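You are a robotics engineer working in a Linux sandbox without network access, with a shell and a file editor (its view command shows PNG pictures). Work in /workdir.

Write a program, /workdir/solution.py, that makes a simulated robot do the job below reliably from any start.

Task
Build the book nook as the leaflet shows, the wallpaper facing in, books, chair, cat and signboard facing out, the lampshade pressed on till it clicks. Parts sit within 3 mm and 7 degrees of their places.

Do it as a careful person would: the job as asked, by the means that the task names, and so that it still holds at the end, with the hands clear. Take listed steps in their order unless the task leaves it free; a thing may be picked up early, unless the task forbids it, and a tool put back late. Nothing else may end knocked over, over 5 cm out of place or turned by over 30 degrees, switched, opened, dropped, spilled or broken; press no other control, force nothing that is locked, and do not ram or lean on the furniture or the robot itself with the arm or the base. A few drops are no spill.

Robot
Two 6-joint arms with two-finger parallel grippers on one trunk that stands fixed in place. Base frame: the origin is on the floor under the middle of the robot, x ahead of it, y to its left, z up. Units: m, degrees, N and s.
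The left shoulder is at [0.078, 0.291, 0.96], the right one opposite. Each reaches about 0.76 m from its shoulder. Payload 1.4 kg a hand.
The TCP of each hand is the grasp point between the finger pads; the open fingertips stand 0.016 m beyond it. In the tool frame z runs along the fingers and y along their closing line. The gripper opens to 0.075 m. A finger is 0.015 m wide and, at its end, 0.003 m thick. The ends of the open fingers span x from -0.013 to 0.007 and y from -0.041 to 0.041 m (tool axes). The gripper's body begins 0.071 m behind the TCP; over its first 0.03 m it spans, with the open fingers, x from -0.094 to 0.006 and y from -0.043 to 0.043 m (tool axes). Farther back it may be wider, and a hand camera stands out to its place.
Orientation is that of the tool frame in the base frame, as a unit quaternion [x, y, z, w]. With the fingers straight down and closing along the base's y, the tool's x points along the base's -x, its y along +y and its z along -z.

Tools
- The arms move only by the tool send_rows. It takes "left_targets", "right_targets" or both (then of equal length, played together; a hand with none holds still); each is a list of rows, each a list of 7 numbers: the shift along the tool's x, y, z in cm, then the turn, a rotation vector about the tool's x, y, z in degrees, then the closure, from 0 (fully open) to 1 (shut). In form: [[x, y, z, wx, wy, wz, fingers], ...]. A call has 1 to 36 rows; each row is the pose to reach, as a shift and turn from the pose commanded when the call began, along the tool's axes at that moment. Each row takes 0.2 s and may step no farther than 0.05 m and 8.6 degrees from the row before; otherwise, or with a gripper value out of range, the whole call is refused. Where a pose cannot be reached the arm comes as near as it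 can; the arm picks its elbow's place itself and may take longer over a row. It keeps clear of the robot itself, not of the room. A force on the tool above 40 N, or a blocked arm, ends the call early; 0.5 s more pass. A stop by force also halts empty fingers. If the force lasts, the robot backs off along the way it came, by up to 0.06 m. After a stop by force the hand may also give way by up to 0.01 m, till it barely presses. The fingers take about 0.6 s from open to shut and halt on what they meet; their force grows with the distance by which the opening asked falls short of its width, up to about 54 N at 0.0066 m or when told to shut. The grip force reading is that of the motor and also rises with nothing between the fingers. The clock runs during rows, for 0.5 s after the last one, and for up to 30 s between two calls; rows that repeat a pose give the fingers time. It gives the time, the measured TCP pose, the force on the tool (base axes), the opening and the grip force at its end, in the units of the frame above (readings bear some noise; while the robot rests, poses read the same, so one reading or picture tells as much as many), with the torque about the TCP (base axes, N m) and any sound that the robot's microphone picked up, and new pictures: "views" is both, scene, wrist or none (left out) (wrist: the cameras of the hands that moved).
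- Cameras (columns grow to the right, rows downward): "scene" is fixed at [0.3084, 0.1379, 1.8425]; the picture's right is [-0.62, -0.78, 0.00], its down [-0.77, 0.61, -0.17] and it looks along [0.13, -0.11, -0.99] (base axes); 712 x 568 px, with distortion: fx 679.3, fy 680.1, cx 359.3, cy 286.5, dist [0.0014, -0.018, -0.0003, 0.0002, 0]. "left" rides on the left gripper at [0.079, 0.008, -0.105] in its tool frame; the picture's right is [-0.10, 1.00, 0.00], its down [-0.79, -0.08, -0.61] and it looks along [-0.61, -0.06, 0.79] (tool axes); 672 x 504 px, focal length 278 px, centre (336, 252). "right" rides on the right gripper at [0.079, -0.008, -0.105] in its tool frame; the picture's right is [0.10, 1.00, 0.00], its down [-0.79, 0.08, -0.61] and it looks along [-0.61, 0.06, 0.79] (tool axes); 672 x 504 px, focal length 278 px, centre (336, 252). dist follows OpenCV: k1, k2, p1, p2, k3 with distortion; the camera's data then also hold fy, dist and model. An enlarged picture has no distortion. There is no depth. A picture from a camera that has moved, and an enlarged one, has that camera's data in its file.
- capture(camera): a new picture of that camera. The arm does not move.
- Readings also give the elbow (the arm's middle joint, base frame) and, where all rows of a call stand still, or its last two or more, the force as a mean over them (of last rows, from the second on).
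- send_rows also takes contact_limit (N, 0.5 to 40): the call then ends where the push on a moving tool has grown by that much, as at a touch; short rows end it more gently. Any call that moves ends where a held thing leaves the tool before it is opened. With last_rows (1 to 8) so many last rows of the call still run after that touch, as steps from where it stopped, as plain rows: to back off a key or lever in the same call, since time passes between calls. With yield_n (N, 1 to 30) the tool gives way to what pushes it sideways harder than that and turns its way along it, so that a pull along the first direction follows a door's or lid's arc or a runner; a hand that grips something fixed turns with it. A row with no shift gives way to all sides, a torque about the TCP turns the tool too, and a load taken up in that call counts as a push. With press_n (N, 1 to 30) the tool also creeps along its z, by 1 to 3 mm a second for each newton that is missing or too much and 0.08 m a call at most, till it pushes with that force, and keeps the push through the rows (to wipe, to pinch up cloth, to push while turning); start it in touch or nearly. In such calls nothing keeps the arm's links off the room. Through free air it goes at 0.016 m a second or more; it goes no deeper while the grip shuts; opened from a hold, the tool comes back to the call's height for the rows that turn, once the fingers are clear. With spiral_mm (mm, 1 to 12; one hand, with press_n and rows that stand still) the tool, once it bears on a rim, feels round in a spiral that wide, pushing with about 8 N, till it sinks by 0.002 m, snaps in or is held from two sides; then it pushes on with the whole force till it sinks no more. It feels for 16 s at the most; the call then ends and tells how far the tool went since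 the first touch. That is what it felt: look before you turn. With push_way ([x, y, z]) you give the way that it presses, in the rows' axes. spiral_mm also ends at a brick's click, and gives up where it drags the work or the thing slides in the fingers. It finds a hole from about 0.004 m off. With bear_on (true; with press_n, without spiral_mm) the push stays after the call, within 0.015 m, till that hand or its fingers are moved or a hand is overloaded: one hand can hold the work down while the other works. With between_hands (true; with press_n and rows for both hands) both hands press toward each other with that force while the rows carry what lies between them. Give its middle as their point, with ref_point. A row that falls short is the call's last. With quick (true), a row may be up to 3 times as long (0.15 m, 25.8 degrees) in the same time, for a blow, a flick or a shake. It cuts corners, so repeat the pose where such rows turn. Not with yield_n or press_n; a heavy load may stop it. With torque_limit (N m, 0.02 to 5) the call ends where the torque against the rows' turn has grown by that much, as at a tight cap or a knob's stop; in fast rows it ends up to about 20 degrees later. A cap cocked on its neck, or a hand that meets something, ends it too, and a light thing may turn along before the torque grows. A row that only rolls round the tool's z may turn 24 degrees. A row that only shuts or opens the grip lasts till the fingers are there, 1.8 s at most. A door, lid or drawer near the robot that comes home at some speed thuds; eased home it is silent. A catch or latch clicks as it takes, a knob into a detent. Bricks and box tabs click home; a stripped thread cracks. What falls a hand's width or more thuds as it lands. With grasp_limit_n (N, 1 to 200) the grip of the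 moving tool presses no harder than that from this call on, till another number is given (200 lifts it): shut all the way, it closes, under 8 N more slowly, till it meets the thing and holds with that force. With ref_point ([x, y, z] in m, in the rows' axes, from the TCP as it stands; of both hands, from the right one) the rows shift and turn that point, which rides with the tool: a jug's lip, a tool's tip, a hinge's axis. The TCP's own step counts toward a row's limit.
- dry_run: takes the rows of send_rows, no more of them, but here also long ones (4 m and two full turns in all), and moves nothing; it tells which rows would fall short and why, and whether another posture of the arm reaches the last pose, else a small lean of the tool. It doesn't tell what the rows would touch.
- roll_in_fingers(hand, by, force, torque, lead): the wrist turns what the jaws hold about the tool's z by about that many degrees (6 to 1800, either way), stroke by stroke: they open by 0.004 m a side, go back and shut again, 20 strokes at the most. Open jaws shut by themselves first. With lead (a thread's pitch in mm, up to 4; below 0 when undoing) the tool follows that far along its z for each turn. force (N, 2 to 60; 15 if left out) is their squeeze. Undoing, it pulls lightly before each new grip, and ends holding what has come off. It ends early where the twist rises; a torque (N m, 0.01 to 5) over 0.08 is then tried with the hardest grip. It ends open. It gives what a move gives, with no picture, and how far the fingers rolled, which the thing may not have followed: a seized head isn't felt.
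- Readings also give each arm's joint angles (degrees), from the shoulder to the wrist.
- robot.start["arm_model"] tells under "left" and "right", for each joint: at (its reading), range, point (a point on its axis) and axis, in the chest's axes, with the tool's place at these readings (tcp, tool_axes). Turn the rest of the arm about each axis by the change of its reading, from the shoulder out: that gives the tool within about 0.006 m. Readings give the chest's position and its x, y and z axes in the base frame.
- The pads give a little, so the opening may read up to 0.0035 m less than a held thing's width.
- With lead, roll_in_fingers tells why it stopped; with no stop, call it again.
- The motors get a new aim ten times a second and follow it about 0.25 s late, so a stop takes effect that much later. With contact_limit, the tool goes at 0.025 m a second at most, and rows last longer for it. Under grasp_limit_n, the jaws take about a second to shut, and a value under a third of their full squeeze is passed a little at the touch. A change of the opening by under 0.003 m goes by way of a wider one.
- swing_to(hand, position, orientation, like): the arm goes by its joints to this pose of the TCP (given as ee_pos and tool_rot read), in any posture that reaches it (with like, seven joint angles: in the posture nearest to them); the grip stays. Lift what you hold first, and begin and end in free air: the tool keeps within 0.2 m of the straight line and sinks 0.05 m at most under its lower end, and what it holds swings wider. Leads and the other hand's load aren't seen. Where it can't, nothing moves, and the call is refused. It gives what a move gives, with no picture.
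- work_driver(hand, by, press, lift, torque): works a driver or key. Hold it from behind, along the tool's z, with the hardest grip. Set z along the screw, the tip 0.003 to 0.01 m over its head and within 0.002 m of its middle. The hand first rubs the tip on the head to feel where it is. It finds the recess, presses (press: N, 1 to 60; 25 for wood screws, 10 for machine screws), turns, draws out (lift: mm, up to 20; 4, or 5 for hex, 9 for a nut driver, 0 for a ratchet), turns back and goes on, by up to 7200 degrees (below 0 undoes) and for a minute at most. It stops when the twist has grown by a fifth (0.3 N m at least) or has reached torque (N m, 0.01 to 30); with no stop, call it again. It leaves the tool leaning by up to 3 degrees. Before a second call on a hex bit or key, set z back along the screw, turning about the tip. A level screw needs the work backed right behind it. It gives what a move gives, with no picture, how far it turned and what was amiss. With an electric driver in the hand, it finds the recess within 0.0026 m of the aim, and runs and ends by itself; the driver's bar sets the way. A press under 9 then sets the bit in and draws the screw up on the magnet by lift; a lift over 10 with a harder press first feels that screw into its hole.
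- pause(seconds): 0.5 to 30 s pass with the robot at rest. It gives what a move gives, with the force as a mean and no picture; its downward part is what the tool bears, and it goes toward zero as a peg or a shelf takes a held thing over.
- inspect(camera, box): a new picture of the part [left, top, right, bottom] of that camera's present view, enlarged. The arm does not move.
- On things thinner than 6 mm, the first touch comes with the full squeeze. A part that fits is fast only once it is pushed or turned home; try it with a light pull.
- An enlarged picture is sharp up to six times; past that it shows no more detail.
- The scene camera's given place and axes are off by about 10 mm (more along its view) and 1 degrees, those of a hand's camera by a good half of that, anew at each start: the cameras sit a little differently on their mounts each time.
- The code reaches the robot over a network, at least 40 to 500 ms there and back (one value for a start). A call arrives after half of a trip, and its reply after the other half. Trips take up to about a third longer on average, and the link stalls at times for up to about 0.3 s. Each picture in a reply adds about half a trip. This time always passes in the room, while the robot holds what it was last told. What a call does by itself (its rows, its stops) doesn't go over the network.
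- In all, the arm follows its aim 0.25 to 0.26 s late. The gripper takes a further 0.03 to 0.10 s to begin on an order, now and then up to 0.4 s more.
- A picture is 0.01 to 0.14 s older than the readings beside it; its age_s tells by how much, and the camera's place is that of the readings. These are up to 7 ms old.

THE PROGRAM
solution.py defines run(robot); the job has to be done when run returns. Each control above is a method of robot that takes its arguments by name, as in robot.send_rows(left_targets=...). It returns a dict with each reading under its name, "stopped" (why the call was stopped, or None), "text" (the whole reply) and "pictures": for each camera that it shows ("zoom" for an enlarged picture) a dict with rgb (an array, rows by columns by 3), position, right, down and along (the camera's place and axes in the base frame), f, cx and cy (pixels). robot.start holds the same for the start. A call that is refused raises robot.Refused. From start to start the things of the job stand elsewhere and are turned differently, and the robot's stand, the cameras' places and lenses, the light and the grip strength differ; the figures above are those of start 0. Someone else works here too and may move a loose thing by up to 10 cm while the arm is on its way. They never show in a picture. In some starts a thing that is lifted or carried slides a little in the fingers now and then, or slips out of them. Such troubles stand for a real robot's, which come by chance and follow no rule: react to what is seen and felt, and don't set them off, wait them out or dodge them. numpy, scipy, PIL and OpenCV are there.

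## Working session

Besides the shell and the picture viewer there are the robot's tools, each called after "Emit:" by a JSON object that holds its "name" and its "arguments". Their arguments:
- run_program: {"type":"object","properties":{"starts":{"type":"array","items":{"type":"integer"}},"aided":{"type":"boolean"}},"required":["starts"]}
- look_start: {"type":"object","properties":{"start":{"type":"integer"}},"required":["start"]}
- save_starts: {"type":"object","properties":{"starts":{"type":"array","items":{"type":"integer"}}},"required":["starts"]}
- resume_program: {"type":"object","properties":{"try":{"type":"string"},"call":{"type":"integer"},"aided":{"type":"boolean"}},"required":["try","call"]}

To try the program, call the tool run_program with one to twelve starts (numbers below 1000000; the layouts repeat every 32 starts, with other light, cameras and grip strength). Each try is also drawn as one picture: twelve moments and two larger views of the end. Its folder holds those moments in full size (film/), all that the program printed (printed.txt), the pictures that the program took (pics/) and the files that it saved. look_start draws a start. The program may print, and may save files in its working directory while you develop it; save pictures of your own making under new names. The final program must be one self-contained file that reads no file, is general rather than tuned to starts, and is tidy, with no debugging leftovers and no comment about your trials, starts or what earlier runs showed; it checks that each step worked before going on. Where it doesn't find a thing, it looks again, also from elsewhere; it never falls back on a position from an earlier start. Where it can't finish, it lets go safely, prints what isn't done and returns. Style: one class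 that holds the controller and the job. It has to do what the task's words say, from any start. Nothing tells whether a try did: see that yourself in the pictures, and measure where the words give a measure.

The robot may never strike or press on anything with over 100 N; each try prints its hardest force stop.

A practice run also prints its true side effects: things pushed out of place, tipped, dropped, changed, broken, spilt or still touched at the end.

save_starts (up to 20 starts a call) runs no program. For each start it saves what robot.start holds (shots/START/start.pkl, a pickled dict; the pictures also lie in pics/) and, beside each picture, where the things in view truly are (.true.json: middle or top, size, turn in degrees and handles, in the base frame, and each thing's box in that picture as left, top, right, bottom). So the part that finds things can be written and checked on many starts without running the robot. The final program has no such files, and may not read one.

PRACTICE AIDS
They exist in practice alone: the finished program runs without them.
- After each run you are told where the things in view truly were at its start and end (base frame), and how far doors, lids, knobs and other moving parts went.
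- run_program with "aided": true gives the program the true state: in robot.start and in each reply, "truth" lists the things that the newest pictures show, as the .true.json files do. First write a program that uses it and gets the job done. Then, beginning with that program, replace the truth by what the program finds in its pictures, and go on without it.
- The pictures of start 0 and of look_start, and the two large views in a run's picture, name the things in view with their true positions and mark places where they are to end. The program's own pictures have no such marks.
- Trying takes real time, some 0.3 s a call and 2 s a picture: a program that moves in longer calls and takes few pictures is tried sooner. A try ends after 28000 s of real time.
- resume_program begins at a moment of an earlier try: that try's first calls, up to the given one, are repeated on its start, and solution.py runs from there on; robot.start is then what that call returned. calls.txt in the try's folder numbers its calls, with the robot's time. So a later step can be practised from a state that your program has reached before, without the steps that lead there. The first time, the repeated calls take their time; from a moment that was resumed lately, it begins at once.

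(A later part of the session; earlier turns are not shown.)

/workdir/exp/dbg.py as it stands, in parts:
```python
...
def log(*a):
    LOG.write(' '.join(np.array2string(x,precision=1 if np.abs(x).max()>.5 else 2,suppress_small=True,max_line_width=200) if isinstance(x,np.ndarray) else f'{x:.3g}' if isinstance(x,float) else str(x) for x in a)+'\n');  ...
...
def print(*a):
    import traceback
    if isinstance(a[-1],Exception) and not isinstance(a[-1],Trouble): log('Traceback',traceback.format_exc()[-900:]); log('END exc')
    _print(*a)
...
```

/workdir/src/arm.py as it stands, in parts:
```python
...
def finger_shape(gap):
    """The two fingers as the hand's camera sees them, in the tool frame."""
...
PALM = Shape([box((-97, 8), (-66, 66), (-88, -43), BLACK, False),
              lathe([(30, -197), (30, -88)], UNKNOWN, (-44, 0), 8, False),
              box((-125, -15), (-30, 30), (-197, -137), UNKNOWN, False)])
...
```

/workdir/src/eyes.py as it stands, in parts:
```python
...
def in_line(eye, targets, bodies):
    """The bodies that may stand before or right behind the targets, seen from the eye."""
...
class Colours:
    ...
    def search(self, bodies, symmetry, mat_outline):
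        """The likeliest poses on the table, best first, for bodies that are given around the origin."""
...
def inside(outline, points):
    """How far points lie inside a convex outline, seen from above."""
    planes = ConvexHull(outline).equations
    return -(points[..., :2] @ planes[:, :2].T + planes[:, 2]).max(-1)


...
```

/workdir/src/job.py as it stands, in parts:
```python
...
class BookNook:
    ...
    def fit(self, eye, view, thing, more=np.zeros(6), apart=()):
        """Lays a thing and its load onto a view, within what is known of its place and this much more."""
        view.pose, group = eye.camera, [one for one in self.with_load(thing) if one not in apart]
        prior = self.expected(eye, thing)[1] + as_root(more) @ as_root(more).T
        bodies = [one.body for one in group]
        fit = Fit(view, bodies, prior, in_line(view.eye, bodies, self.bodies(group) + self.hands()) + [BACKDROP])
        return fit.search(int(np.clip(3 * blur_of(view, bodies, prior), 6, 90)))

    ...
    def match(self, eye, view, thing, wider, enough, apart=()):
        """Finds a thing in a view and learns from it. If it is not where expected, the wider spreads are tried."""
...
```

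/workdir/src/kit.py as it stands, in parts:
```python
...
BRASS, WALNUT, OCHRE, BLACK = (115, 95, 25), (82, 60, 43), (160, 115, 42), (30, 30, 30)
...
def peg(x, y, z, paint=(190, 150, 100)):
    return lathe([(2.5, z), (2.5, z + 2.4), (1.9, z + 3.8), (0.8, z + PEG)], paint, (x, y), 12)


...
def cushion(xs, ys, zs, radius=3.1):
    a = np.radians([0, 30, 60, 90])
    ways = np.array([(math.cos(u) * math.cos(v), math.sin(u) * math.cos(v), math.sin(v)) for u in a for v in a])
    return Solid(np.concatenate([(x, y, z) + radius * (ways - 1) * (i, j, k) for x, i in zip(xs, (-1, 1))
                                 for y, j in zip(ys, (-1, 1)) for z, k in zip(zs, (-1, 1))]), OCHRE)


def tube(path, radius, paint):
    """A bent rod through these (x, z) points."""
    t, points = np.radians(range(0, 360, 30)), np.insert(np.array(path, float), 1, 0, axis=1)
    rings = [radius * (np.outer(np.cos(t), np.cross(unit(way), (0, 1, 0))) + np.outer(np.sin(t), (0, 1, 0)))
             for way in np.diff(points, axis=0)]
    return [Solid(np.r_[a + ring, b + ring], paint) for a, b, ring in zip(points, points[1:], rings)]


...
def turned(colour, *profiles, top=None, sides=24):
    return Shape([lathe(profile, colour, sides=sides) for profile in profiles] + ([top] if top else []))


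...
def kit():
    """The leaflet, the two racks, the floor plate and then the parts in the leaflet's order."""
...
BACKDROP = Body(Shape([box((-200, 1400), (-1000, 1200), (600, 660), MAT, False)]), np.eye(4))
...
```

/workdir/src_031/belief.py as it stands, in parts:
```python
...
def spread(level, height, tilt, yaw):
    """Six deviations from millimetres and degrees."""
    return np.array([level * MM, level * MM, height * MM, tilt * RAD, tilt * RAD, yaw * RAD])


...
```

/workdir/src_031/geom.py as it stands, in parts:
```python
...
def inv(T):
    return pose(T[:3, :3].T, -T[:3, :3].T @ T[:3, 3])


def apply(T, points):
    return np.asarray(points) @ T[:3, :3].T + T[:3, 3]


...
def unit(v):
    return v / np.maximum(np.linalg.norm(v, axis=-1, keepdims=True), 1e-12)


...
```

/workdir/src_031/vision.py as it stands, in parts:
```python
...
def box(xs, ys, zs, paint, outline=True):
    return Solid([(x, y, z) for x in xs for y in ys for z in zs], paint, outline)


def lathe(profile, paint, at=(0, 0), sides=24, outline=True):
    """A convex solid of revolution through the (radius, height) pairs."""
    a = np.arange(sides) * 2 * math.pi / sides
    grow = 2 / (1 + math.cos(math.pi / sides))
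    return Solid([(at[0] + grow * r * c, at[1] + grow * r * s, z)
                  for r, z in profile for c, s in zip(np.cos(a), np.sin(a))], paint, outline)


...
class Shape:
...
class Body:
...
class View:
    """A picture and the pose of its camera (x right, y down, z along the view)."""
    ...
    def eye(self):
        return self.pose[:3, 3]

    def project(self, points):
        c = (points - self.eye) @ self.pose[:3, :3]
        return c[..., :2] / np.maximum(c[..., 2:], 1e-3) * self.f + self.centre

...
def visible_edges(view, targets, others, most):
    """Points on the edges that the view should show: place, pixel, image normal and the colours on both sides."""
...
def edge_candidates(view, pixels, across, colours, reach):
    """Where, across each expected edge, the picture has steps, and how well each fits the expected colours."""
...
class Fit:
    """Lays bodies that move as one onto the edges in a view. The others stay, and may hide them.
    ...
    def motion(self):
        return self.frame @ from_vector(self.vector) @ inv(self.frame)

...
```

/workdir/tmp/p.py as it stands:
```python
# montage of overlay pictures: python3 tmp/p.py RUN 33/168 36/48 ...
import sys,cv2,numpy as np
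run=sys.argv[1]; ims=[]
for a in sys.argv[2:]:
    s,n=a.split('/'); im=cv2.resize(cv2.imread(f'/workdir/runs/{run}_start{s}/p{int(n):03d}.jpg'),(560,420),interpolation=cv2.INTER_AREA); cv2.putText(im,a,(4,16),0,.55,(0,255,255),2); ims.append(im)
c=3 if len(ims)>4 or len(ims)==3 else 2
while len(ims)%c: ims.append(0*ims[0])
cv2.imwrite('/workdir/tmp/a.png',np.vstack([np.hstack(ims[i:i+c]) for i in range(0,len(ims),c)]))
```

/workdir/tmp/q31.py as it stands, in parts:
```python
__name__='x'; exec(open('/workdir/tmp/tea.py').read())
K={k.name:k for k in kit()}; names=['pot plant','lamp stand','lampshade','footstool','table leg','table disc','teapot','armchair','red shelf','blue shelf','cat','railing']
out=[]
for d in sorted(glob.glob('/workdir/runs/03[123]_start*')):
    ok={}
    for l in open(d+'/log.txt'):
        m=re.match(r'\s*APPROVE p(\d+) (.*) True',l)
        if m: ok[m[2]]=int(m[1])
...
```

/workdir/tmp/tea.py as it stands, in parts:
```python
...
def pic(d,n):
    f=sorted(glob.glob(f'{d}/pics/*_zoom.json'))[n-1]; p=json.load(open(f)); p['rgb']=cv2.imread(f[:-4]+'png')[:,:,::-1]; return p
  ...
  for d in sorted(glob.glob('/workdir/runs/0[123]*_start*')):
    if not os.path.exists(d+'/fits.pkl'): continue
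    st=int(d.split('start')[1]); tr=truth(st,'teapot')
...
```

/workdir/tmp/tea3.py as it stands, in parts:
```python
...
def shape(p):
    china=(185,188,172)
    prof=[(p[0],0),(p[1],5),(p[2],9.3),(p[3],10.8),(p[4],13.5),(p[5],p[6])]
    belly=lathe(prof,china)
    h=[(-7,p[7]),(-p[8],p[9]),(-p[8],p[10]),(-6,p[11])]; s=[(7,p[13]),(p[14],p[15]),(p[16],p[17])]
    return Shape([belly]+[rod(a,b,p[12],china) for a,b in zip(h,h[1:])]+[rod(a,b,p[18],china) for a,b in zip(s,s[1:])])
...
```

```bash
cd /workdir && cat > tmp/refit.py <<'E'
import sys; NAME=sys.argv[1]; __name__='x'; exec(open('/workdir/tmp/tea.py').read())
K={k.name:k for k in kit()}
china=(185,186,175)
def teapot(p):
    belly=lathe([(p[0],0),(p[1],5),(p[2],9.3),(p[3],10.8),(p[4],13.5),(p[5],p[6])],china)
    return Shape([belly]+tube([(-7,p[7]),(-p[8],p[9]),(-p[8],p[10]),(-6,p[11])],p[12],china)+tube([(7,p[13]),(p[14],p[15]),(p[16],p[17])],p[18],china))
def leg(p): return turned(WALNUT,[(p[0],0),(p[1],p[2]),(p[3],p[4])],[(p[3],p[4]),(p[3],p[5])],[(p[3],p[5]),(p[6],p[7]),(p[8],24)],top=peg(0,0,24))
def shade(p): return turned((205,185,135),[(p[0],p[5]),(p[1],p[2]),(p[3],p[4])],sides=32)
def lamp(p): return turned(BRASS,[(p[0],0),(p[1],p[2]),(p[3],p[4])],[(p[3],p[4]),(p[3],p[5])],[(p[3],p[5]),(p[6],p[7]),(p[6],p[8]),(p[3],p[9])],[(p[3],p[9]),(p[3],62)],top=peg(0,0,62,BRASS))
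def plant(p): return Shape([lathe([(p[0],0),(p[1],p[2]),(p[3],p[4])],(105,60,38)),lathe([(p[5],12),(p[6],p[7]),(p[8],p[9]),(p[10],p[11]),(p[12],p[13])],(80,120,60),sides=16)])
def chair(p): return Shape([box((-p[0],p[0]),(-p[1],p[2]),(0,p[3]),(60,42,30)),cushion((-p[4],p[4]),(p[5],p[6]),(p[3],p[7]),p[15]),cushion((-p[8],p[8]),(-p[9],9.2),(p[3],p[10]),p[15]),cushion((-p[11],-p[8]),(-p[12],p[13]),(p[3],p[14]),p[15]),cushion((p[8],p[11]),(-p[12],p[13]),(p[3],p[14]),p[15])])
def stool(p): return turned((52,98,90),[(p[0],0),(p[1],p[2]),(p[3],p[4])])
def disc(p): return turned((195,155,100),[(p[0],0),(p[1],p[2])],top=peg(0,0,p[2]),sides=32)
make,p={'teapot':(teapot,[6.8,8.45,8.3,7.45,4.85,.3,17,4.4,11.2,5,11,11.65,1,6.4,10.25,7.5,12.3,12.2,1.2]),'table leg':(leg,[9.9,9.9,5.6,4.45,9.1,11.3,6.5,13.7,6.5]),
 'lampshade':(shade,[13.7,13.3,5,9.2,19.1,0]),'lamp stand':(lamp,[9.8,9.8,5.4,4.45,9,29.7,5.95,34,47.5,52]),'pot plant':(plant,[6.75,8.4,11.2,7.5,11.9,6,8.3,15.6,8.3,19.1,7.2,21.2,3.5,24.3]),
 'armchair':(chair,[18.1,15,15,5.5,17,8.2,16.1,42,12.1,16,16,19.1,15,12.3,25.2,3.1]),'footstool':(stool,[9.1,10.5,12,8,15]),'table disc':(disc,[16.2,17,8.6])}[NAME]; p=np.array(p,float); p0=p.copy()
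V=[]
for d in sorted(glob.glob('/workdir/runs/03[123]_start*')):
    ok={}
    for l in open(d+'/log.txt'):
        m=re.match(r'\s*APPROVE p(\d+) (.*) True',l)
        if m: ok[m[2]]=int(m[1])
    if NAME not in ok: continue
    F=list(rd(d+'/fits.pkl')); last={}
    for f in F:
        if f['name']=='floor' and f['eye']!='scene' and not f['held']: last[f['n']]=f
    for n,f in last.items():
        if n<ok[NAME]: continue
        seated=[q for q in ok if ok[q]<=n]
        T=f['pose']@K[NAME].seat; P=pic(d,n); v=View(P,f['cam'],f['balance'])
        if not v.inside(v.project(T[:3,3]),20): continue
        held=[Body(K[g['name']].shape,g['pose']) for g in F if g['n']==n and g['held']][:1]
        b=[Body(K[NAME].shape,T)]
        others=in_line(v.eye,b,[Body(K[q].shape,f['pose']@K[q].seat) for q in seated if q!=NAME]+[Body(K['floor'].shape,f['pose']),Body(finger_shape(f['hand'][1]),f['hand'][0]),Body(PALM,f['hand'][0])]+held)+[BACKDROP]
        cov=np.diag(spread(.4,.15,.1,2 if NAME=='teapot' else .3)**2); fit=Fit(v,b,cov,others).search(8)
        if fit.count>40 and fit.support>.55:
            c=v.project(apply(T,K[NAME].shape.corners)); lo=np.maximum(c.min(0)-25,0).astype(int); hi=np.minimum(c.max(0)+25,v.size).astype(int)
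            P=dict(P,rgb=P['rgb'][lo[1]:hi[1],lo[0]:hi[0]].copy(),cx=P['cx']-lo[0],cy=P['cy']-lo[1])
            V.append([View(P,f['cam'],f['balance']),T,fit.motion@T,others,cov,fit.count,math.degrees(math.acos(unit(apply(inv(T),v.eye))[2]))])
rng=np.random.default_rng(0); bins=[[x for x in V if lo<=x[6]<hi] for lo,hi in ((0,35),(35,50),(50,65),(65,100))]
V=[x for b in bins for x in sorted(b,key=lambda x:-x[5]*rng.uniform(.5,1))[:12]]; print(NAME,len(V),[len(b) for b in bins],flush=True)
def refit(sh):
    for x in V: x[2]=Fit(x[0],[Body(sh,x[1])],x[4],x[3]).search(8).motion@x[1]
def score(sh,sig):
    t=0
    for v,_,T,o,*_ in V:
        P,px,ac,col=visible_edges(v,[Body(sh,T)],o,900); off,w=edge_candidates(v,px,ac,col,5); t+=np.mean((np.sqrt(w)*np.exp(-.5*(off/sig)**2)).max(1))
    return t/len(V)
def bias(sh):
    r=[]
    for v,T,_,o,cov,*_ in V:
        s=apply(inv(T),v.eye); D=np.linalg.norm(s); s=s/D; c=cov.copy(); c[:3,:3]+=np.eye(3)*.6e-3**2+np.outer(s,s)*(.04*D)**2
        f=Fit(v,[Body(sh,T)],c,o).search(8); r.append((100*f.vector[:3]@s/D,f.support,*(f.vector[:3]-s*(f.vector[:3]@s))*1e3))
    r=np.array(r); return np.median(r,0),r.std(0)
print('before',bias(make(p)))
for sig,st in ((1.6,.4),(1.3,.2),(1.1,.1)):
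    refit(make(p)); best=score(make(p),sig)
    for rep in range(2):
      for i in range(len(p)):
        for d in (st,-st):
            q=p.copy(); q[i]+=d
            try: s=score(make(q),sig)-.001*np.abs(q-p0).sum()+.001*np.abs(p-p0).sum()
            except Exception: continue
            if s>best: p=q; best=score(make(p),sig); break
    print(sig,round(best,3),p.round(2).tolist(),flush=True)
print('after',bias(make(p)))
E
export OMP_NUM_THREADS=1 OPENBLAS_NUM_THREADS=1; (for n in teapot "table leg" lampshade "lamp stand"; do python3 tmp/refit.py "$n"; done > tmp/rf1.txt 2>&1 &) ; (for n in "pot plant" armchair footstool "table disc"; do python3 tmp/refit.py "$n"; done > tmp/rf2.txt 2>&1 &); grep -n "p14[4-9] \|p15[0-4] " runs/032_start69/log.txt | cut -c1-150
```

```text
468:      fit p144 r floor 0.81 n370 d [ 0.6 -1.1  2.2 -0.2  0.1  0.3] sd [1.8 1.9 1.5 0.2 0.3 0.3] 0.1s
469:      fit p144 r table leg 0.89 n50 d [ 0.03 -0.21  0.01  0.04 -0.02 -0.01] sd [0.24 0.22 0.3  0.33 0.35 0.1 ] 0.0s
470:      fit p144 r table disc 0.89 n120 d [ 0.13  0.07 -0.25 -0.06  0.06 -0.07] sd [0.3 0.2 0.4 0.4 0.4 0.6] 0.0s
471:    look p144 table disc before [-0.7 -0.5 22.4  0.4 -0.3 -0.1] after [-2.5  0.5 19.8  0.6 -0.4 -0.4] 
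472:      fit p145 r floor 0.77 n327 d [ 1.1  1.2  0.5  0.1 -0.1  0. ] sd [0.6 0.8 0.6 0.1 0.1 0.2] 0.1s
473:      fit p145 r floor 0.78 n336 d [ 0.7  1.6  0.9 -0.2 -0.3  0.2] sd [4.1 4.1 0.6 0.1 0.1 2. ] 0.1s
474:      fit p145 r floor 0.77 n343 d [ 0.7  1.6  1.  -0.1 -0.4  0.2] sd [20.  20.   0.6  0.1  0.1  6. ] 0.2s
475:      fit p145 r table leg 0.84 n36 d [-0.04 -0.04 -0.05  0.01 -0.07 -0.  ] sd [0.21 0.19 0.27 0.31 0.32 0.1 ] 0.0s
476:      fit p145 r table disc 0.95 n124 d [ 0.05 -0.01 -0.09 -0.02  0.16  0.  ] sd [0.3 0.2 0.4 0.4 0.3 0.6] 0.0s
477:    look p145 table disc before [ 0.3 -0.1 11.  -0.8 -1.4 -0.2] after [-1.5 -0.1 10.3 -0.8 -1.5 -0.3] 
478:      fit p146 r floor 0.76 n331 d [-0.5 -0.5  0.9  0.1  0.1  0.2] sd [1.  1.  0.8 0.1 0.2 0.3] 0.1s
479:      fit p146 r floor 0.77 n335 d [-0.6 -0.4  1.3  0.2  0.1  0.3] sd [4.1 4.1 0.8 0.1 0.2 2. ] 0.1s
480:      fit p146 r floor 0.76 n341 d [-0.8 -0.1  1.4 -0.2 -0.2  0.3] sd [20.  20.   0.8  0.1  0.2  6. ] 0.2s
481:      fit p146 r table leg 0.47 n16 d [-0.12 -0.11 -0.03  0.   -0.01 -0.01] sd [0.2  0.18 0.28 0.3  0.31 0.1 ] 0.0s
482:      fit p146 r table leg 0.00 n10 d [1.9 0.4 0.2 0.5 0.1 0. ] sd [0.5 0.5 0.3 2.5 0.4 0.5] 0.0s
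483:      fit p146 r table disc 0.89 n124 d [ 0.03  0.01 -0.06  0.04  0.1  -0.01] sd [0.2 0.2 0.4 0.4 0.3 0.5] 0.0s
484:    look p146 table disc before [-0.4  0.7  5.2  0.2  0.2  0.1] after [-1.6  1.3  4.4  0.1  0.1 -0. ] 
485:      fit p147 r floor 0.77 n339 d [ 0.31  0.3  -0.07  0.07 -0.01 -0.04] sd [0.7 0.8 0.6 0.1 0.1 0.2] 0.1s
486:      fit p147 r floor 0.79 n341 d [-0.1  0.7  0.3 -0.3 -0.4  0.1] sd [4.1 4.1 0.6 0.1 0.1 2. ] 0.1s
487:      fit p147 r floor 0.78 n338 d [-0.   0.7  0.3 -0.3 -0.4  0.1] sd [20.  20.   0.6  0.1  0.1  6. ] 0.2s
488:      fit p147 r table leg 0.69 n27 d [-0.21 -0.19 -0.05  0.04 -0.06 -0.02] sd [0.2  0.18 0.28 0.3  0.31 0.1 ] 0.0s
489:      fit p147 r table leg 0.71 n27 d [-0.2 -0.2 -0.1  1.  -0.1  0. ] sd [0.5 0.5 0.3 2.5 0.4 0.5] 0.0s
490:      fit p147 r table disc 0.96 n124 d [ 0.03 -0.   -0.07 -0.03  0.01 -0.01] sd [0.2 0.2 0.3 0.4 0.3 0.5] 0.0s
491:    look p147 table disc before [ 1.  -0.3  9.2 -0.7 -1.7 -0.1] after [-0.2  0.3  8.7 -0.8 -1.7 -0.3] 
492:      fit p148 r floor 0.78 n324 d [-0.39 -0.48  0.39 -0.01  0.07  0.06] sd [1.  1.  0.8 0.1 0.2 0.3] 0.1s
493:      fit p148 r floor 0.78 n332 d [-0.6 -0.3  0.6 -0.2 -0.3  0.1] sd [4.1 4.1 0.8 0.1 0.2 2. ] 0.1s
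494:      fit p148 r floor 0.78 n334 d [-0.6 -0.2  0.6 -0.3 -0.3  0.2] sd [20.  20.   0.8  0.1  0.2  6. ] 0.2s
495:      fit p148 r table leg 0.51 n16 d [-0.15 -0.09 -0.05  0.   -0.02 -0.01] sd [0.19 0.18 0.27 0.3  0.31 0.1 ] 0.0s
496:      fit p148 r table leg 0.60 n15 d [-0.26 -0.26 -0.03  0.06 -0.01  0.  ] sd [0.5 0.5 0.3 2.5 0.4 0.5] 0.0s
497:      fit p148 r table disc 0.91 n124 d [ 0.01  0.02 -0.04 -0.02  0.04 -0.03] sd [0.22 0.17 0.32 0.36 0.33 0.49] 0.0s
498:    look p148 table disc before [-0.3  0.7  4.9  0.1  0.2 -0.2] after [-1.7  1.3  4.3  0.1  0.1 -0.3] 
499:    WATCH p148 table disc before [-2.6  1.  21.3  0.2  0.1 -0.1] after [-2.6  1.  21.3  0.2  0.1 -0.1]
500:      fit p149 r floor 0.76 n335 d [ 1.2  0.5  0.3  0.1 -0.1 -0. ] sd [0.7 0.8 0.6 0.1 0.1 0.2] 0.1s
501:      fit p149 r floor 0.78 n339 d [ 0.8  0.9  0.7 -0.2 -0.5  0.2] sd [4.1 4.1 0.6 0.1 0.1 2. ] 0.1s
502:      fit p149 r floor 0.77 n331 d [ 1.2  0.4  0.3  0.1 -0.1  0. ] sd [20.  20.   0.6  0.1  0.1  6. ] 0.2s
503:      fit p149 r table leg 0.60 n20 d [-0.22 -0.14 -0.06  0.03 -0.02 -0.02] sd [0.19 0.18 0.28 0.3  0.31 0.1 ] 0.0s
504:      fit p149 r table leg 0.57 n23 d [-0.23 -0.24 -0.05  0.2  -0.07 -0.  ] sd [0.5 0.5 0.3 2.5 0.4 0.5] 0.0s
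505:      fit p149 r table disc 0.90 n124 d [-0.01 -0.   -0.   -0.02  0.03 -0.  ] sd [0.22 0.17 0.31 0.36 0.33 0.47] 0.0s
506:    look p149 table disc before [ 1.6 -0.1  9.8 -0.8 -1.7 -0.1] after [-0.5  0.3  9.5 -0.9 -1.6 -0.2] 
507:      fit p150 r floor 0.76 n335 d [-0.9 -0.3  0.5 -0.   0.1  0. ] sd [1.  1.  0.8 0.1 0.2 0.3] 0.1s
508:      fit p150 r floor 0.77 n333 d [-0.9 -0.2  0.6 -0.   0.   0.1] sd [4.1 4.1 0.8 0.1 0.2 2. ] 0.1s
509:      fit p150 r floor 0.74 n337 d [-1.  -0.1  0.8 -0.1 -0.2  0.1] sd [20.  20.   0.8  0.1  0.2  6. ] 0.2s
510:      fit p150 r table leg 0.00 n11 d [-0.08 -0.02 -0.04 -0.   -0.01 -0.01] sd [0.19 0.18 0.28 0.3  0.31 0.1 ] 0.0s
511:      fit p150 r table leg 0.00 n6 d [ 1.5  0.2  0.1 -0.4  0.   0. ] sd [0.5 0.5 0.3 2.5 0.4 0.5] 0.0s
512:      fit p150 r table disc 0.91 n117 d [ 0.03  0.01 -0.03  0.01 -0.01 -0.01] sd [0.21 0.17 0.3  0.36 0.33 0.45] 0.0s
513:    look p150 table disc before [-1.2  0.8  4.9  0.3  0.4 -0. ] after [-1.4  1.9  4.3  0.2  0.2 -0.1] 
514:      fit p151 r floor 0.71 n349 d [ 0.7  0.6  0.1  0.  -0.1  0. ] sd [0.7 0.8 0.6 0.1 0.1 0.2] 0.1s
515:      fit p151 r floor 0.80 n336 d [ 0.3  1.1  0.7 -0.3 -0.4  0.3] sd [4.1 4.1 0.6 0.1 0.1 2. ] 0.1s
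516:      fit p151 r floor 0.79 n336 d [ 0.3  1.1  0.5 -0.2 -0.5  0.3] sd [20.  20.   0.6  0.1  0.1  6. ] 0.2s
517:      fit p151 r table leg 0.34 n18 d [-0.1   0.09 -0.05  0.01  0.01 -0.  ] sd [0.19 0.18 0.27 0.3  0.31 0.11] 0.0s
518:      fit p151 r table leg 0.33 n18 d [-0.16  0.15 -0.02  0.21 -0.   -0.01] sd [0.5 0.5 0.3 2.5 0.4 0.5] 0.0s
519:      fit p151 r table disc 0.83 n124 d [ 0.02 -0.   -0.01 -0.05 -0.01 -0.02] sd [0.21 0.17 0.3  0.36 0.33 0.44] 0.0s
520:    look p151 table disc before [ 1.4  0.8  8.  -0.9 -1.6  0.1] after [ 0.3  0.7  7.7 -0.8 -1.3 -0.3] 
521:      fit p152 r floor 0.80 n342 d [ 0.06 -0.01  0.44 -0.24 -0.06 -0.1 ] sd [0.9 1.  0.7 0.1 0.1 0.3] 0.1s
522:      fit p152 r table leg 0.00 n8 d [0. 0. 0. 0. 0. 0.] sd [0.19 0.18 0.27 0.3  0.31 0.1 ] 0.0s
523:      fit p152 r table leg 0.00 n8 d [0. 0. 0. 0. 0. 0.] sd [0.5 0.5 0.3 2.5 0.4 0.5] 0.0s
524:      fit p152 r table disc 0.98 n106 d [ 0.02  0.02 -0.01  0.02 -0.02 -0.01] sd [0.21 0.17 0.29 0.36 0.33 0.42] 0.0s
525:    look p152 table disc before [-0.8  2.5  4.3  0.3  0.5 -0.1] after [-2.4  3.2  4.   0.4  0.5 -0.1] 
526:      fit p153 r floor 0.78 n340 d [ 0.4 -1.1  0.4 -0.1 -0.3  0.2] sd [0.8 0.9 0.7 0.1 0.1 0.2] 0.1s
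527:      fit p153 r floor 0.79 n340 d [ 0.4 -1.1  0.3 -0.1 -0.3  0.2] sd [4.1 4.1 0.7 0.1 0.1 2. ] 0.1s
528:      fit p153 r floor 0.80 n341 d [ 0.3 -1.1  0.4 -0.1 -0.2  0.2] sd [20.  20.   0.7  0.1  0.1  6. ] 0.2s
529:      fit p153 r table leg 0.73 n25 d [-0.11  0.06 -0.07  0.01 -0.03 -0.  ] sd [0.19 0.18 0.27 0.3  0.31 0.1 ] 0.0s
530:      fit p153 r table leg 0.77 n27 d [-0.16  0.08 -0.06  0.05 -0.04  0.02] sd [0.5 0.5 0.3 2.5 0.4 0.5] 0.0s
531:      fit p153 r table disc 0.91 n124 d [-0.   -0.01 -0.   -0.04 -0.06 -0.02] sd [0.21 0.17 0.29 0.36 0.34 0.41] 0.0s
532:    look p153 table disc before [-0.6 -2.2  9.3 -0.8 -1.6 -0.3] after [-2.5 -0.6  8.8 -0.8 -1.5 -0.5] 
533:      fit p154 r floor 0.79 n342 d [-0.6 -0.8  1.5 -0.   0.1  0. ] sd [1.2 1.2 1.1 0.2 0.2 0.2] 0.1s
534:      fit p154 r floor 0.77 n344 d [-0.6 -0.9  1.3 -0.1 -0.   0.1] sd [4.2 4.2 1.1 0.2 0.2 2. ] 0.1s
535:      fit p154 r floor 0.77 n341 d [-0.6 -0.8  1.5 -0.   0.   0. ] sd [20.  20.   1.1  0.2  0.2  6. ] 0.2s
536:      fit p154 r table leg 0.71 n25 d [-0.12  0.04 -0.07  0.02 -0.03 -0.  ] sd [0.19 0.17 0.28 0.3  0.31 0.1 ] 0.0s
537:      fit p154 r table leg 0.70 n25 d [-0.2   0.09 -0.03  0.25 -0.03  0.01] sd [0.5 0.5 0.3 2.5 0.4 0.5] 0.0s
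538:      fit p154 r table disc 0.94 n124 d [ 0.   -0.   -0.01 -0.01 -0.02 -0.02] sd [0.21 0.17 0.29 0.36 0.33 0.4 ] 0.0s
539:    look p154 table disc before [-0.5 -1.7 10.6 -0.4 -1.3  0.1] after [-0.8 -0.3  8.9 -0.5 -1.4 -0.2] 
```

```bash
cd /workdir && grep -n "table disc" runs/033_start66/log.txt | cut -c1-150 | sed -n 1,45p; cat tmp/rf1.txt tmp/rf2.txt
```

```text
43:      fit p12 s table disc 0.90 n111 d [ 4.  -0.7 -0.9  0.1  0.1 -0.4] sd [2.8 2.7 0.7 0.1 0.1 0.9] 0.0s
44:    recognise table disc 1.48 [671.8 -36.5 740.   -0.4]
45:      fit p12 s table disc 0.89 n113 d [ 0.3 -0.1 -1.   0.1  0.1 -0.2] sd [2.8 2.7 0.7 0.1 0.1 0.9] 0.0s
508:> take right table disc lean 43 head 15 skew 0 [674.3 -47.  740.   -0.4] t748 c383 cpu47
509:      fit p148 r table disc 0.78 n188 d [ 1.6 -2.4  0.3  0.1  0.1 -0.3] sd [1.6 2.3 2.4 0.2 0.3 0.3] 0.0s
510:      fit p148 r table disc 0.80 n188 d [ 1.9 -2.2  0.2  0.1  0.1 -0.1] sd [5.2 5.5 2.4 0.2 0.3 0.3] 0.0s
511:      fit p149 r table disc 0.63 n223 d [ 0.8  0.3 -0.5 -0.   0.1 -0. ] sd [0.7 0.8 0.8 0.2 0.2 0.2] 0.0s
512:      fit p150 r table disc 0.60 n244 d [ 0.3 -0.3  0.9 -0.3 -0.2  0.1] sd [0.8 1.2 0.7 1.  1.1 0.9] 0.0s
513:      fit p150 r table disc 0.61 n243 d [ 0.2 -0.3  0.9 -0.3 -0.2  0.5] sd [1.5 1.4 2.7 2.7 5.9 2.2] 0.1s
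514:> mount table disc gap 32 in hand [ -6.3  -0.4 -15.9  -6.   43.4 -14.1] t763 c391 cpu47
520:      fit p151 r table disc 0.61 n114 d [ 0.4   0.09 -0.   -0.06 -0.27  0.  ] sd [0.6 0.2 0.2 0.3 0.3 0.9] 0.0s
521:      fit p151 r table disc 0.64 n114 d [ 0.7  0.2 -0.  -0.  -0.3  0.7] sd [1.3 0.6 2.6 2.5 5.8 2.2] 0.0s
522:    look p151 table disc before [-2.1 -1.8 19.8  1.9 -0.8  0.4] after [-2.5 -1.8 17.8  2.  -1.   0.6] 
528:      fit p152 r table disc 0.72 n115 d [ 0.6  0.2 -0.1 -0.  -0.1 -0. ] sd [0.6 0.2 0.2 0.3 0.3 0.8] 0.0s
529:      fit p152 r table disc 0.71 n112 d [ 1.   0.3 -0.2  0.  -0.1  0.3] sd [1.3 0.6 2.6 2.5 5.8 2.2] 0.0s
530:    look p152 table disc before [0.1 1.1 9.6 1.3 0.9 0. ] after [0.2 0.9 9.3 1.4 0.8 0. ] 
536:      fit p153 r table disc 0.72 n114 d [ 0.2  -0.02 -0.06 -0.08  0.   -0.03] sd [0.6 0.2 0.2 0.3 0.3 0.8] 0.0s
537:      fit p153 r table disc 0.75 n113 d [ 0.36  0.01 -0.1  -0.13 -0.03  0.03] sd [1.3 0.6 2.6 2.5 5.8 2.2] 0.0s
538:    look p153 table disc before [ 0.6  0.1  6.2  0.  -0.3 -0.2] after [ 1.2  0.4  5.8  0.  -0.4 -0.2] 
544:      fit p154 r table disc 0.75 n115 d [ 0.39  0.18 -0.12  0.02  0.03  0.01] sd [0.6 0.2 0.2 0.3 0.3 0.8] 0.0s
545:      fit p154 r table disc 0.75 n114 d [ 0.7  0.3 -0.2  0.1  0.   0.8] sd [1.3 0.6 2.6 2.5 5.8 2.2] 0.0s
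546:    look p154 table disc before [-0.7  0.1  8.4  0.7  0.6  0. ] after [-0.7  0.   8.5  0.8  0.6  0.1] 
552:      fit p155 r table disc 0.73 n114 d [ 0.18  0.03 -0.04 -0.06 -0.06 -0.01] sd [0.6 0.2 0.2 0.3 0.3 0.8] 0.0s
553:      fit p155 r table disc 0.75 n116 d [ 0.6  0.1 -0.1 -0.1 -0.1 -0.2] sd [1.3 0.6 2.6 2.5 5.8 2.2] 0.0s
554:    look p155 table disc before [-1.3  1.1  6.3  0.1 -0.   0.1] after [-1.1  1.   5.8  0.1 -0.1 -0. ] 
555:    WATCH p155 table disc before [-0.3 -0.2 20.6 -0.  -0.2  0.1] after [-0.3 -0.2 20.6 -0.  -0.2  0.1]
561:      fit p156 r table disc 0.77 n116 d [ 0.38  0.14 -0.11 -0.03  0.02  0.  ] sd [0.6 0.2 0.2 0.3 0.3 0.8] 0.0s
562:      fit p156 r table disc 0.76 n115 d [ 0.8  0.3 -0.2 -0.  -0.   0.6] sd [1.3 0.6 2.6 2.5 5.8 2.2] 0.0s
563:    look p156 table disc before [-0.1 -0.8  8.5  1.   1.2  0.1] after [-0.6 -1.   8.6  1.   1.2  0.2] 
569:      fit p157 r table disc 0.73 n114 d [ 0.23  0.04 -0.06 -0.07  0.02  0.01] sd [0.5 0.2 0.2 0.3 0.3 0.8] 0.0s
570:      fit p157 r table disc 0.75 n115 d [ 0.27  0.04 -0.06 -0.05  0.03  0.46] sd [1.3 0.6 2.6 2.5 5.8 2.1] 0.0s
571:    look p157 table disc before [ 0.2  1.   6.1  0.2 -0.2 -0.2] after [ 0.3  0.8  5.7  0.2 -0.2 -0.1] 
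577:      fit p158 r table disc 0.75 n116 d [ 0.27  0.11 -0.09  0.02  0.11  0.04] sd [0.5 0.2 0.2 0.3 0.3 0.8] 0.0s
578:      fit p158 r table disc 0.74 n114 d [ 0.4  0.2 -0.1  0.1  0.1  0.7] sd [1.3 0.6 2.6 2.5 5.8 2.1] 0.0s
579:    look p158 table disc before [-1.9 -2.4  7.6  0.9  1.2  0.1] after [-0.7 -2.4  6.4  0.8  1.1 -0. ] 
585:      fit p159 r table disc 0.72 n114 d [ 0.45  0.13 -0.12  0.05  0.1  -0.03] sd [0.5 0.2 0.2 0.3 0.3 0.8] 0.0s
586:      fit p159 r table disc 0.76 n114 d [ 0.41  0.2  -0.11  0.09  0.1   0.3 ] sd [1.3 0.6 2.6 2.5 5.8 2.1] 0.0s
587:    look p159 table disc before [-1.3 -1.6  7.3  1.1  1.1  0.1] after [-1.7 -1.4  7.6  1.1  1.2  0.1] 
593:      fit p160 r table disc 0.71 n117 d [ 0.16  0.03 -0.03 -0.06  0.01 -0.02] sd [0.5 0.2 0.2 0.3 0.3 0.8] 0.0s
594:      fit p160 r table disc 0.74 n114 d [ 0.48  0.09 -0.1  -0.1  -0.04 -0.21] sd [1.3 0.6 2.6 2.5 5.8 2.1] 0.0s
595:    look p160 table disc before [-1.4 -0.4  5.7  0.3  0.1 -0. ] after [-1.2 -0.2  5.7  0.3  0.   0. ] 
601:      fit p161 r table disc 0.73 n114 d [ 0.5  0.2 -0.1 -0.   0.   0. ] sd [0.5 0.2 0.2 0.3 0.3 0.7] 0.0s
602:      fit p161 r table disc 0.74 n113 d [ 0.7  0.3 -0.1 -0.  -0.   0.7] sd [1.3 0.6 2.6 2.5 5.8 2.1] 0.0s
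603:    look p161 table disc before [-1.6 -0.2  9.9  1.1  0.8  0.2] after [-2.2 -0.3 10.1  1.1  0.9  0.2] 
609:      fit p162 r table disc 0.74 n114 d [ 0.35  0.14 -0.12  0.03  0.07 -0.01] sd [0.5 0.2 0.2 0.3 0.3 0.7] 0.0s
teapot 38 [140, 68, 24, 2]
```

```bash
cd /workdir && python3 tmp/p.py 033 66/148 66/149 66/150 66/151 66/153 66/167
```

```text
(no output)
```

View /workdir/tmp/a.png

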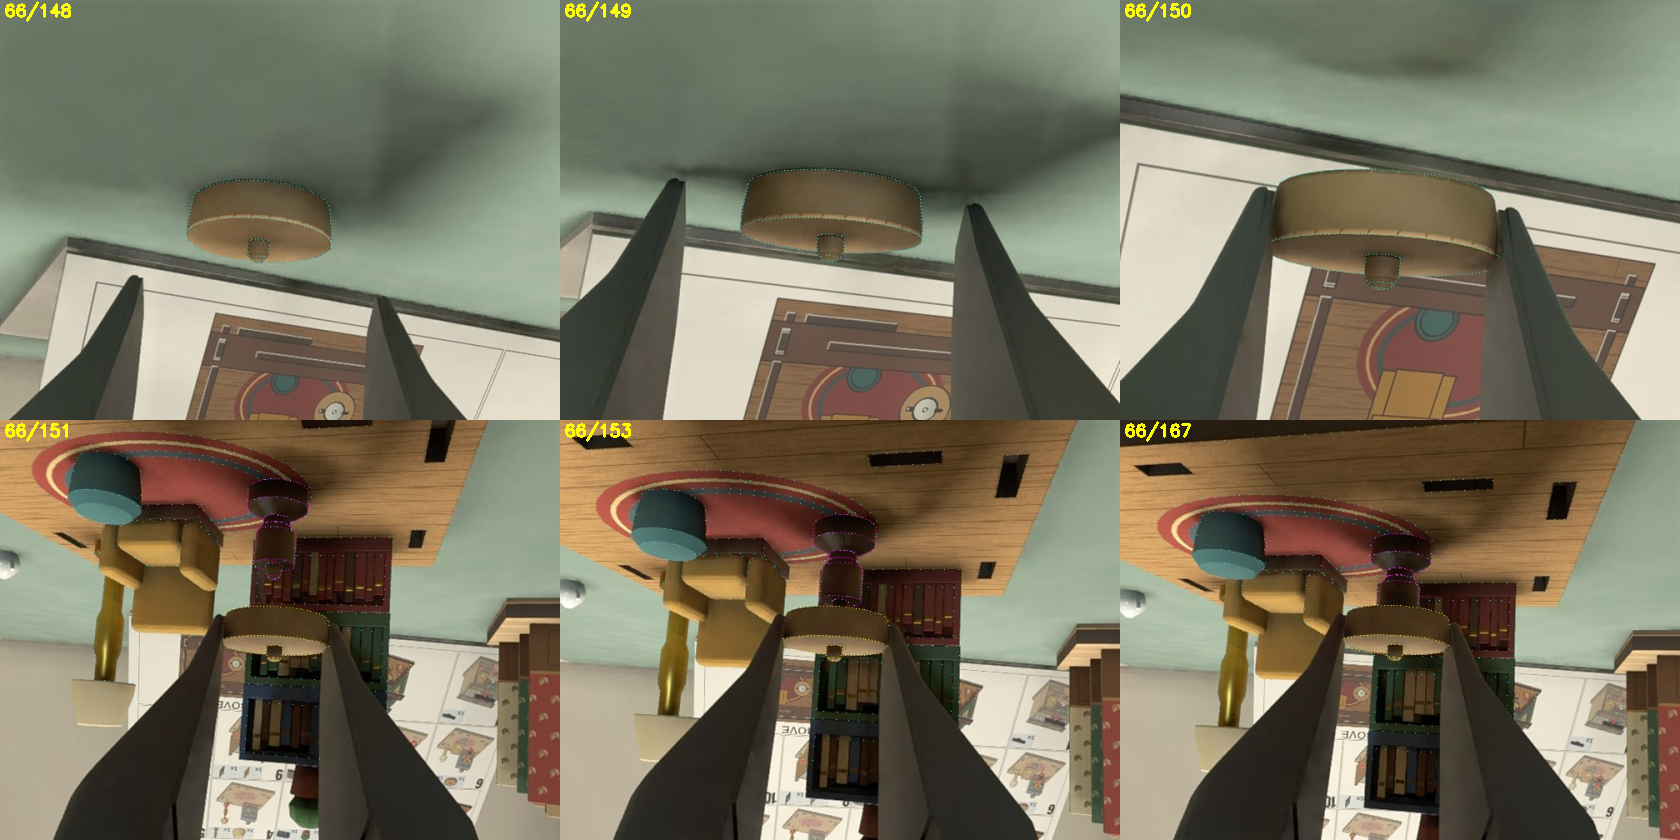

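```bash
cd /workdir && grep -n "^> \|TROUBLE\|APPROVE\|  > " runs/033_start66/log.txt | sed -n '/railing/,$p' | cut -c1-170 | tail -50; ls runs/033_start66/s0*.pkl | tail -8; cat src/room.py | sed -n 1,175p
```

```text
705:> take left railing lean 7.5 head 0 skew 0 [488.5 336.6 754.9 -92.8] t902 c475 cpu62
714:> mount railing gap 4.4 in hand [ -1.4  -0.6 -29.2  -0.8   7.6   0.2] t929 c485 cpu62
727:  > let_go t956 c500 cpu63
730:    APPROVE p188 railing True [-0.19 -0.08  0.01 -0.11 -0.18 -0.19]
731:> take left cat lean 7.5 head 0 skew 0 [484.8 264.9 754.8 -92.8] t960 c503 cpu64
738:> mount cat gap 4.2 in hand [  0.3  -0.3 -35.9  -0.2   6.3   0.2] t974 c511 cpu64
752:  > let_go t992 c521 cpu65
755:    APPROVE p195 cat True [-0.7  0.1 -0.  -0.1 -0.6  0.4]
756:> slide wall rack [622.1 296.2 754.7 -72.5] [622.1 266.2 754.7 -12.5] t996 c524 cpu66
757:  > take left clock wall lean 43 head 0 skew 0 [581.6 283.3 754.8 -72.6] t996 c524 cpu66
794:  > let_go t1030 c547 cpu69
800:> take left window wall lean 37.5 head 0 skew 0 [629.9 299.2 755.  -13.6] t1034 c550 cpu69
813:> mount window wall gap 4 in hand [-64.   -0.6 -96.6  -0.3  37.4   0.2] t1045 c557 cpu70
844:  > let_go t1075 c573 cpu73
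848:    APPROVE p213 window wall True [-0.1 -0.1 -0.  -0.5  0.1  0. ]
849:> take left picture wall lean 30 head 0 skew 0 [619.5 258.1 754.9 -13.6] t1079 c576 cpu73
859:> mount picture wall gap 4.3 in hand [ -51.3   -0.6 -103.2   -0.3   30.     0.2] t1092 c583 cpu74
904:  > let_go t1177 c625 cpu78
909:    APPROVE p227 picture wall True [ 0.35  0.06  0.02 -0.15 -0.09  0.09]
910:> slide wall rack [619.1 257.9 754.9 -13.7] [622.6 261.7 754.7 -48.4] t1181 c628 cpu78
911:  > take left clock wall lean 30 head 0 skew 0 [609.6 217.4 754.9 -13.6] t1181 c628 cpu78
922:  > let_go t1199 c639 cpu79
925:!! TROUBLE the clock wall is out of reach t1203 c642 p232
926:> review t1206 c643 cpu79
927:  > explore [] t1213 c645 cpu80
928:!! TROUBLE the clock wall is out of reach t1213 c645 p233
929:> review t1213 c645 cpu80
930:  > explore [] t1213 c646 cpu80
931:!! TROUBLE the clock wall is out of reach t1213 c646 p234
932:> review t1213 c646 cpu80
933:  > explore [] t1213 c647 cpu81
934:!! TROUBLE the clock wall is out of reach t1213 c647 p235
935:> review t1213 c647 cpu81
936:  > explore [] t1213 c648 cpu81
937:!! TROUBLE the clock wall is out of reach t1213 c648 p236
938:> review t1213 c648 cpu82
939:  > explore [] t1213 c649 cpu82
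940:!! TROUBLE the clock wall is out of reach t1213 c649 p237
941:> review t1213 c649 cpu82
942:  > explore [] t1213 c650 cpu82
943:!! TROUBLE the clock wall is out of reach t1213 c650 p238
944:> review t1213 c650 cpu83
945:  > explore [] t1213 c651 cpu83
946:!! TROUBLE the clock wall is out of reach t1213 c651 p239
947:> review t1213 c651 cpu83
948:  > explore [] t1213 c652 cpu83
949:!! TROUBLE the clock wall is out of reach t1213 c652 p240
runs/033_start66/s0645.pkl
runs/033_start66/s0646.pkl
runs/033_start66/s0647.pkl
runs/033_start66/s0648.pkl
runs/033_start66/s0649.pkl
runs/033_start66/s0650.pkl
runs/033_start66/s0651.pkl
runs/033_start66/s0652.pkl


# ---------------------------------------------------------------- free room and ways through it

MARGINS = np.array([1.5, 3, 5, 8, 12, 19, 30]) * MM
CELL, MAP_CORNER, MAP_SIZE = 1.5 * MM, np.array([0.05, -0.78]), (680, 1100)


def grid(*ranges, pitch=8.0):
    """Points on the outside of a box, given in mm."""
    ticks = [np.linspace(a, b, int(math.ceil((b - a) / pitch)) + 1) for a, b in ranges]
    points = np.stack(np.meshgrid(*ticks), -1).reshape(-1, 3)
    return points[((points == points.min(0)) | (points == points.max(0))).any(1)] * MM


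@functools.lru_cache(64)
def finger_cloud(gap):
    slices = []
    for z in np.r_[16:-10:-4, -12:-52:-7]:
        back, thick = np.interp(-z, (-16, 0, 40, 50), (-6, -18, -60, -95)), np.interp(-z, (-16, 10, 50), (3, 7.5, 24))
        slices.append(grid((back, 7), (gap / MM / 2, gap / MM / 2 + thick), (z, z), pitch=5 if z > -10 else 9))
    return np.concatenate([part * (1, side, 1) for part in slices for side in (-1, 1)])


@functools.lru_cache(64)
def palm_cloud(gap):
    wide, around = gap / MM / 2 + 28, np.arange(40) * math.pi / 20
    wrist = [np.c_[r * np.cos(around) - 44, r * np.sin(around), np.full(40, z)] * MM
             for r, z in ((30, -110), (45, -137), (80, -140), (70, -195))]
    return np.concatenate([grid((-97, 7), (-wide, wide), (-50, -50), pitch=9), grid((-97, 7), (-48, 48), (-88, -62), pitch=13),
                           grid((7, 67), (-10, 10), (-122, -108), pitch=14),
                           grid((67, 95), (-22, 22), (-122, -99), pitch=10), *wrist])


class Room:
    """Maps of how high the things reach, each grown by one of the margins."""

    def __init__(self, bodies, ground=0.0):
        pieces = [apply(body.pose, solid.points) for body in bodies for solid in body.shape.solids]
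        pieces = [(points[:, 2].max(), cv2.convexHull(np.int32(np.round((points[:, 1::-1] - MAP_CORNER[::-1]) / CELL * 8))))
                  for points in pieces if points[:, 2].max() > ground]
        self.maps = np.empty((len(MARGINS), *MAP_SIZE), np.int16)
        for heights, margin in zip(self.maps, MARGINS):
            heights[:] = round((ground + margin) * 1e4)
            for top, outline in sorted(pieces, key=lambda piece: piece[0]):
                cv2.fillConvexPoly(heights, outline, round((top + margin) * 1e4), shift=3)
                cv2.polylines(heights, [outline], True, round((top + margin) * 1e4), round(2 * margin / CELL), shift=3)

    def lift(self, poses, cloud, levels):
        """By how much each pose must rise for these points, carried by it, to keep the margin of this number."""
        result, levels = np.zeros(len(poses)), np.broadcast_to(levels, len(poses)).astype(np.int32)
        for first in range(0, len(poses), 60):
            some = slice(first, first + 60)
            rows = np.float32(poses[some, :3].transpose(1, 0, 2))
            x, y, z = rows.reshape(-1, 4).dot(np.float32(np.c_[cloud, np.ones(len(cloud))].T)).reshape(3, -1, len(cloud))
            i, j = (np.clip((v - corner) / CELL + 0.5, 0, size - 1).astype(np.int32)
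                    for v, corner, size in zip((x, y), MAP_CORNER.tolist(), MAP_SIZE))
            tops = self.maps.ravel()[(levels[some, None] * MAP_SIZE[0] + i) * MAP_SIZE[1] + j]
            result[some] = (tops * np.float32(1e-4) - z).max(1)
        return result

    def clearance(self, poses, cloud):
        """For each pose, the widest margin by which these points keep clear."""
        kept = np.zeros(len(poses), int)
        for step in (4, 2, 1):
            kept += step * (self.lift(poses, cloud, kept + step - 1) < 0)
        return np.r_[0, MARGINS][kept]

    def in_sight(self, eyes, points, short=8 * MM):
        """Whether the lines from the eyes are free up to a little short of the points."""
        eyes, points = np.broadcast_arrays(eyes, points)
        lines = np.zeros((len(eyes), 4, 4))
        lines[:, :3, 3] = points + short * unit(eyes - points)
        lines[:, :3, 0] = eyes - lines[:, :3, 3]
        return self.lift(lines, np.outer(np.linspace(0, 1, 50) ** 2, (1, 0, 0)), 0) < 0


def poses_of(states):
    """Tool poses from rows of x, y, z, heading and lean."""
    x, y, z, heading, lean = np.moveaxis(np.asarray(states, float), -1, 0)
    ch, sh, cl, sl, none = np.cos(heading), np.sin(heading), np.cos(lean), np.sin(lean), 0 * x
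    rows = [(-ch * cl, -sh, ch * sl, x), (-sh * cl, ch, sh * sl, y), (-sl, none, -cl, z), (none, none, none, none + 1)]
    return np.stack([np.stack(row, -1) for row in rows], -2)


def state_of(T, arm):
    """The reverse, with the heading counted the way that this arm's wrist can turn."""
    azimuth = math.atan2(*(T[1::-1, 3] - arm.base[1::-1]))
    return np.r_[T[:3, 3], azimuth + wrap(math.atan2(-T[0, 1], T[1, 1]) - azimuth), math.atan2(-T[2, 0], -T[2, 2])]


LEVEL_SCALE = np.array([1, 1, 0, 0.12, 0.2])


def arch(along, heights):
    """The lowest bow that stays above these heights."""
    points = np.r_[np.c_[along, heights], [(along[0], -1), (along[-1], -1)]]
    top = np.sort([k for k in ConvexHull(points).vertices if k < len(along)])
    return np.interp(along, along[top], heights[top])


def find_way(arm, room, cloud, start, goal):
    """States of the tool, one for each row, on a way that keeps well clear of all things; None if there is none."""
    ends, random = np.array([start, goal]), np.random.default_rng(0)
    own = room.clearance(poses_of(ends), cloud)
    own[own == 0] = -3 * MM
    _, own_joints, own_stretch = arm.solve(poses_of(ends))

    def length(a, b):
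        return np.linalg.norm((b - a) * LEVEL_SCALE, axis=-1)

    def reachable(states):
        _, joints, stretch = arm.solve(poses_of(states))
        return (joints > min(3 * RAD, own_joints.min() - 0.5 * RAD)) & (stretch > min(4 * MM, own_stretch.min() - MM))

    def needed(states, margin):
        wanted = np.minimum(margin, (own + 0.7 * length(states[:, None], ends)).min(1))
        levels = np.searchsorted(MARGINS, wanted + 1e-6) - 1
        return (states[:, 2] + room.lift(poses_of(states), cloud, np.maximum(levels, 0))) * (levels >= 0)

    def course(a, b, margin):
        states = np.linspace(a, b, int(length(a, b) / (0.5 * margin)) + 2)
        out = np.array([a, b])[:, :2] - arm.base[:2]
        radius, azimuth = (np.linspace(*pair, len(states)) for pair in (np.hypot(*out.T), np.arctan2(*out.T[::-1])))
        states[:, :2] = arm.base[:2] + radius[:, None] * np.c_[np.cos(azimuth), np.sin(azimuth)]
        along = np.cumsum(np.r_[0, length(states[:-1], states[1:]) + 1e-6])
        states[:, 2] = arch(along, np.maximum(states[:, 2], ndimage.maximum_filter1d(needed(states, margin), 3)))
        return states if reachable(states).all() else None

    steps = [(far * math.cos(end[3] + a), far * math.sin(end[3] + a), 0, 0, 0) + end for end in ends
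             for a in np.arange(8) * math.pi / 4 for far in (0.05, 0.11, 0.18)]
    between = start + random.random((150, 1)) * (goal - start)
    between[:, :2] += (arm.base[:2] - between[:, :2]) * random.uniform(-0.3, 0.55, (150, 1))
    between += random.normal(size=(150, 5)) * (0.04, 0.04, 0, 0.3, 0.25)
    for margin in MARGINS[:1:-1]:
        legs = [course(start, goal, margin)]
        if legs[0] is None:
            nodes = np.r_[steps, between]
            nodes[:, 2] = np.maximum(nodes[:, 2], needed(nodes, margin))
            nodes = nodes[reachable(nodes)]
            nodes = nodes[np.argsort(length(start, nodes) + length(nodes, goal))]
            legs = join(nodes, ends, functools.partial(course, margin=margin), length)
        if legs:
            return paced(np.concatenate([[start], *legs, [goal]]), room, cloud)
    return None


def join(nodes, ends, course, length):
    """Legs from one end to the other by way of one node, or else of two."""
    firsts, lasts = [], []
    for node in nodes:
        first, last = course(ends[0], node), course(node, ends[1])
        if first is not None and last is not None:
            return [first, last]
        firsts += [] if first is None else [first]
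        lasts += [] if last is None else [last]
    pairs = sorted(itertools.product(firsts, lasts),
                   key=lambda pair: sum(length(*leg) for leg in itertools.pairwise((ends[0], pair[0][-1], pair[1][0], ends[1]))))
    for first, last in pairs[:250]:
        middle = course(first[-1], last[0])
        if middle is not None:
            return [first, middle, last]
    return None


def paced(states, room, cloud):
    """One state for each row: slow at the ends, at sharp corners and where there is little room."""
    steps = np.diff(states, axis=0) * (1, 1, 1, 0.27, 0.27)
    keep = np.linalg.norm(steps, axis=1) > 1e-5
    states, steps = states[np.r_[True, keep]], steps[keep]
    along = np.cumsum(np.r_[0, np.linalg.norm(steps, axis=1)])
    straight = np.r_[-1, (unit(steps[1:]) * unit(steps[:-1])).sum(1), -1][:len(along)]

    def at(places):
        return np.stack([np.interp(places, along, column) for column in states.T], -1)
```

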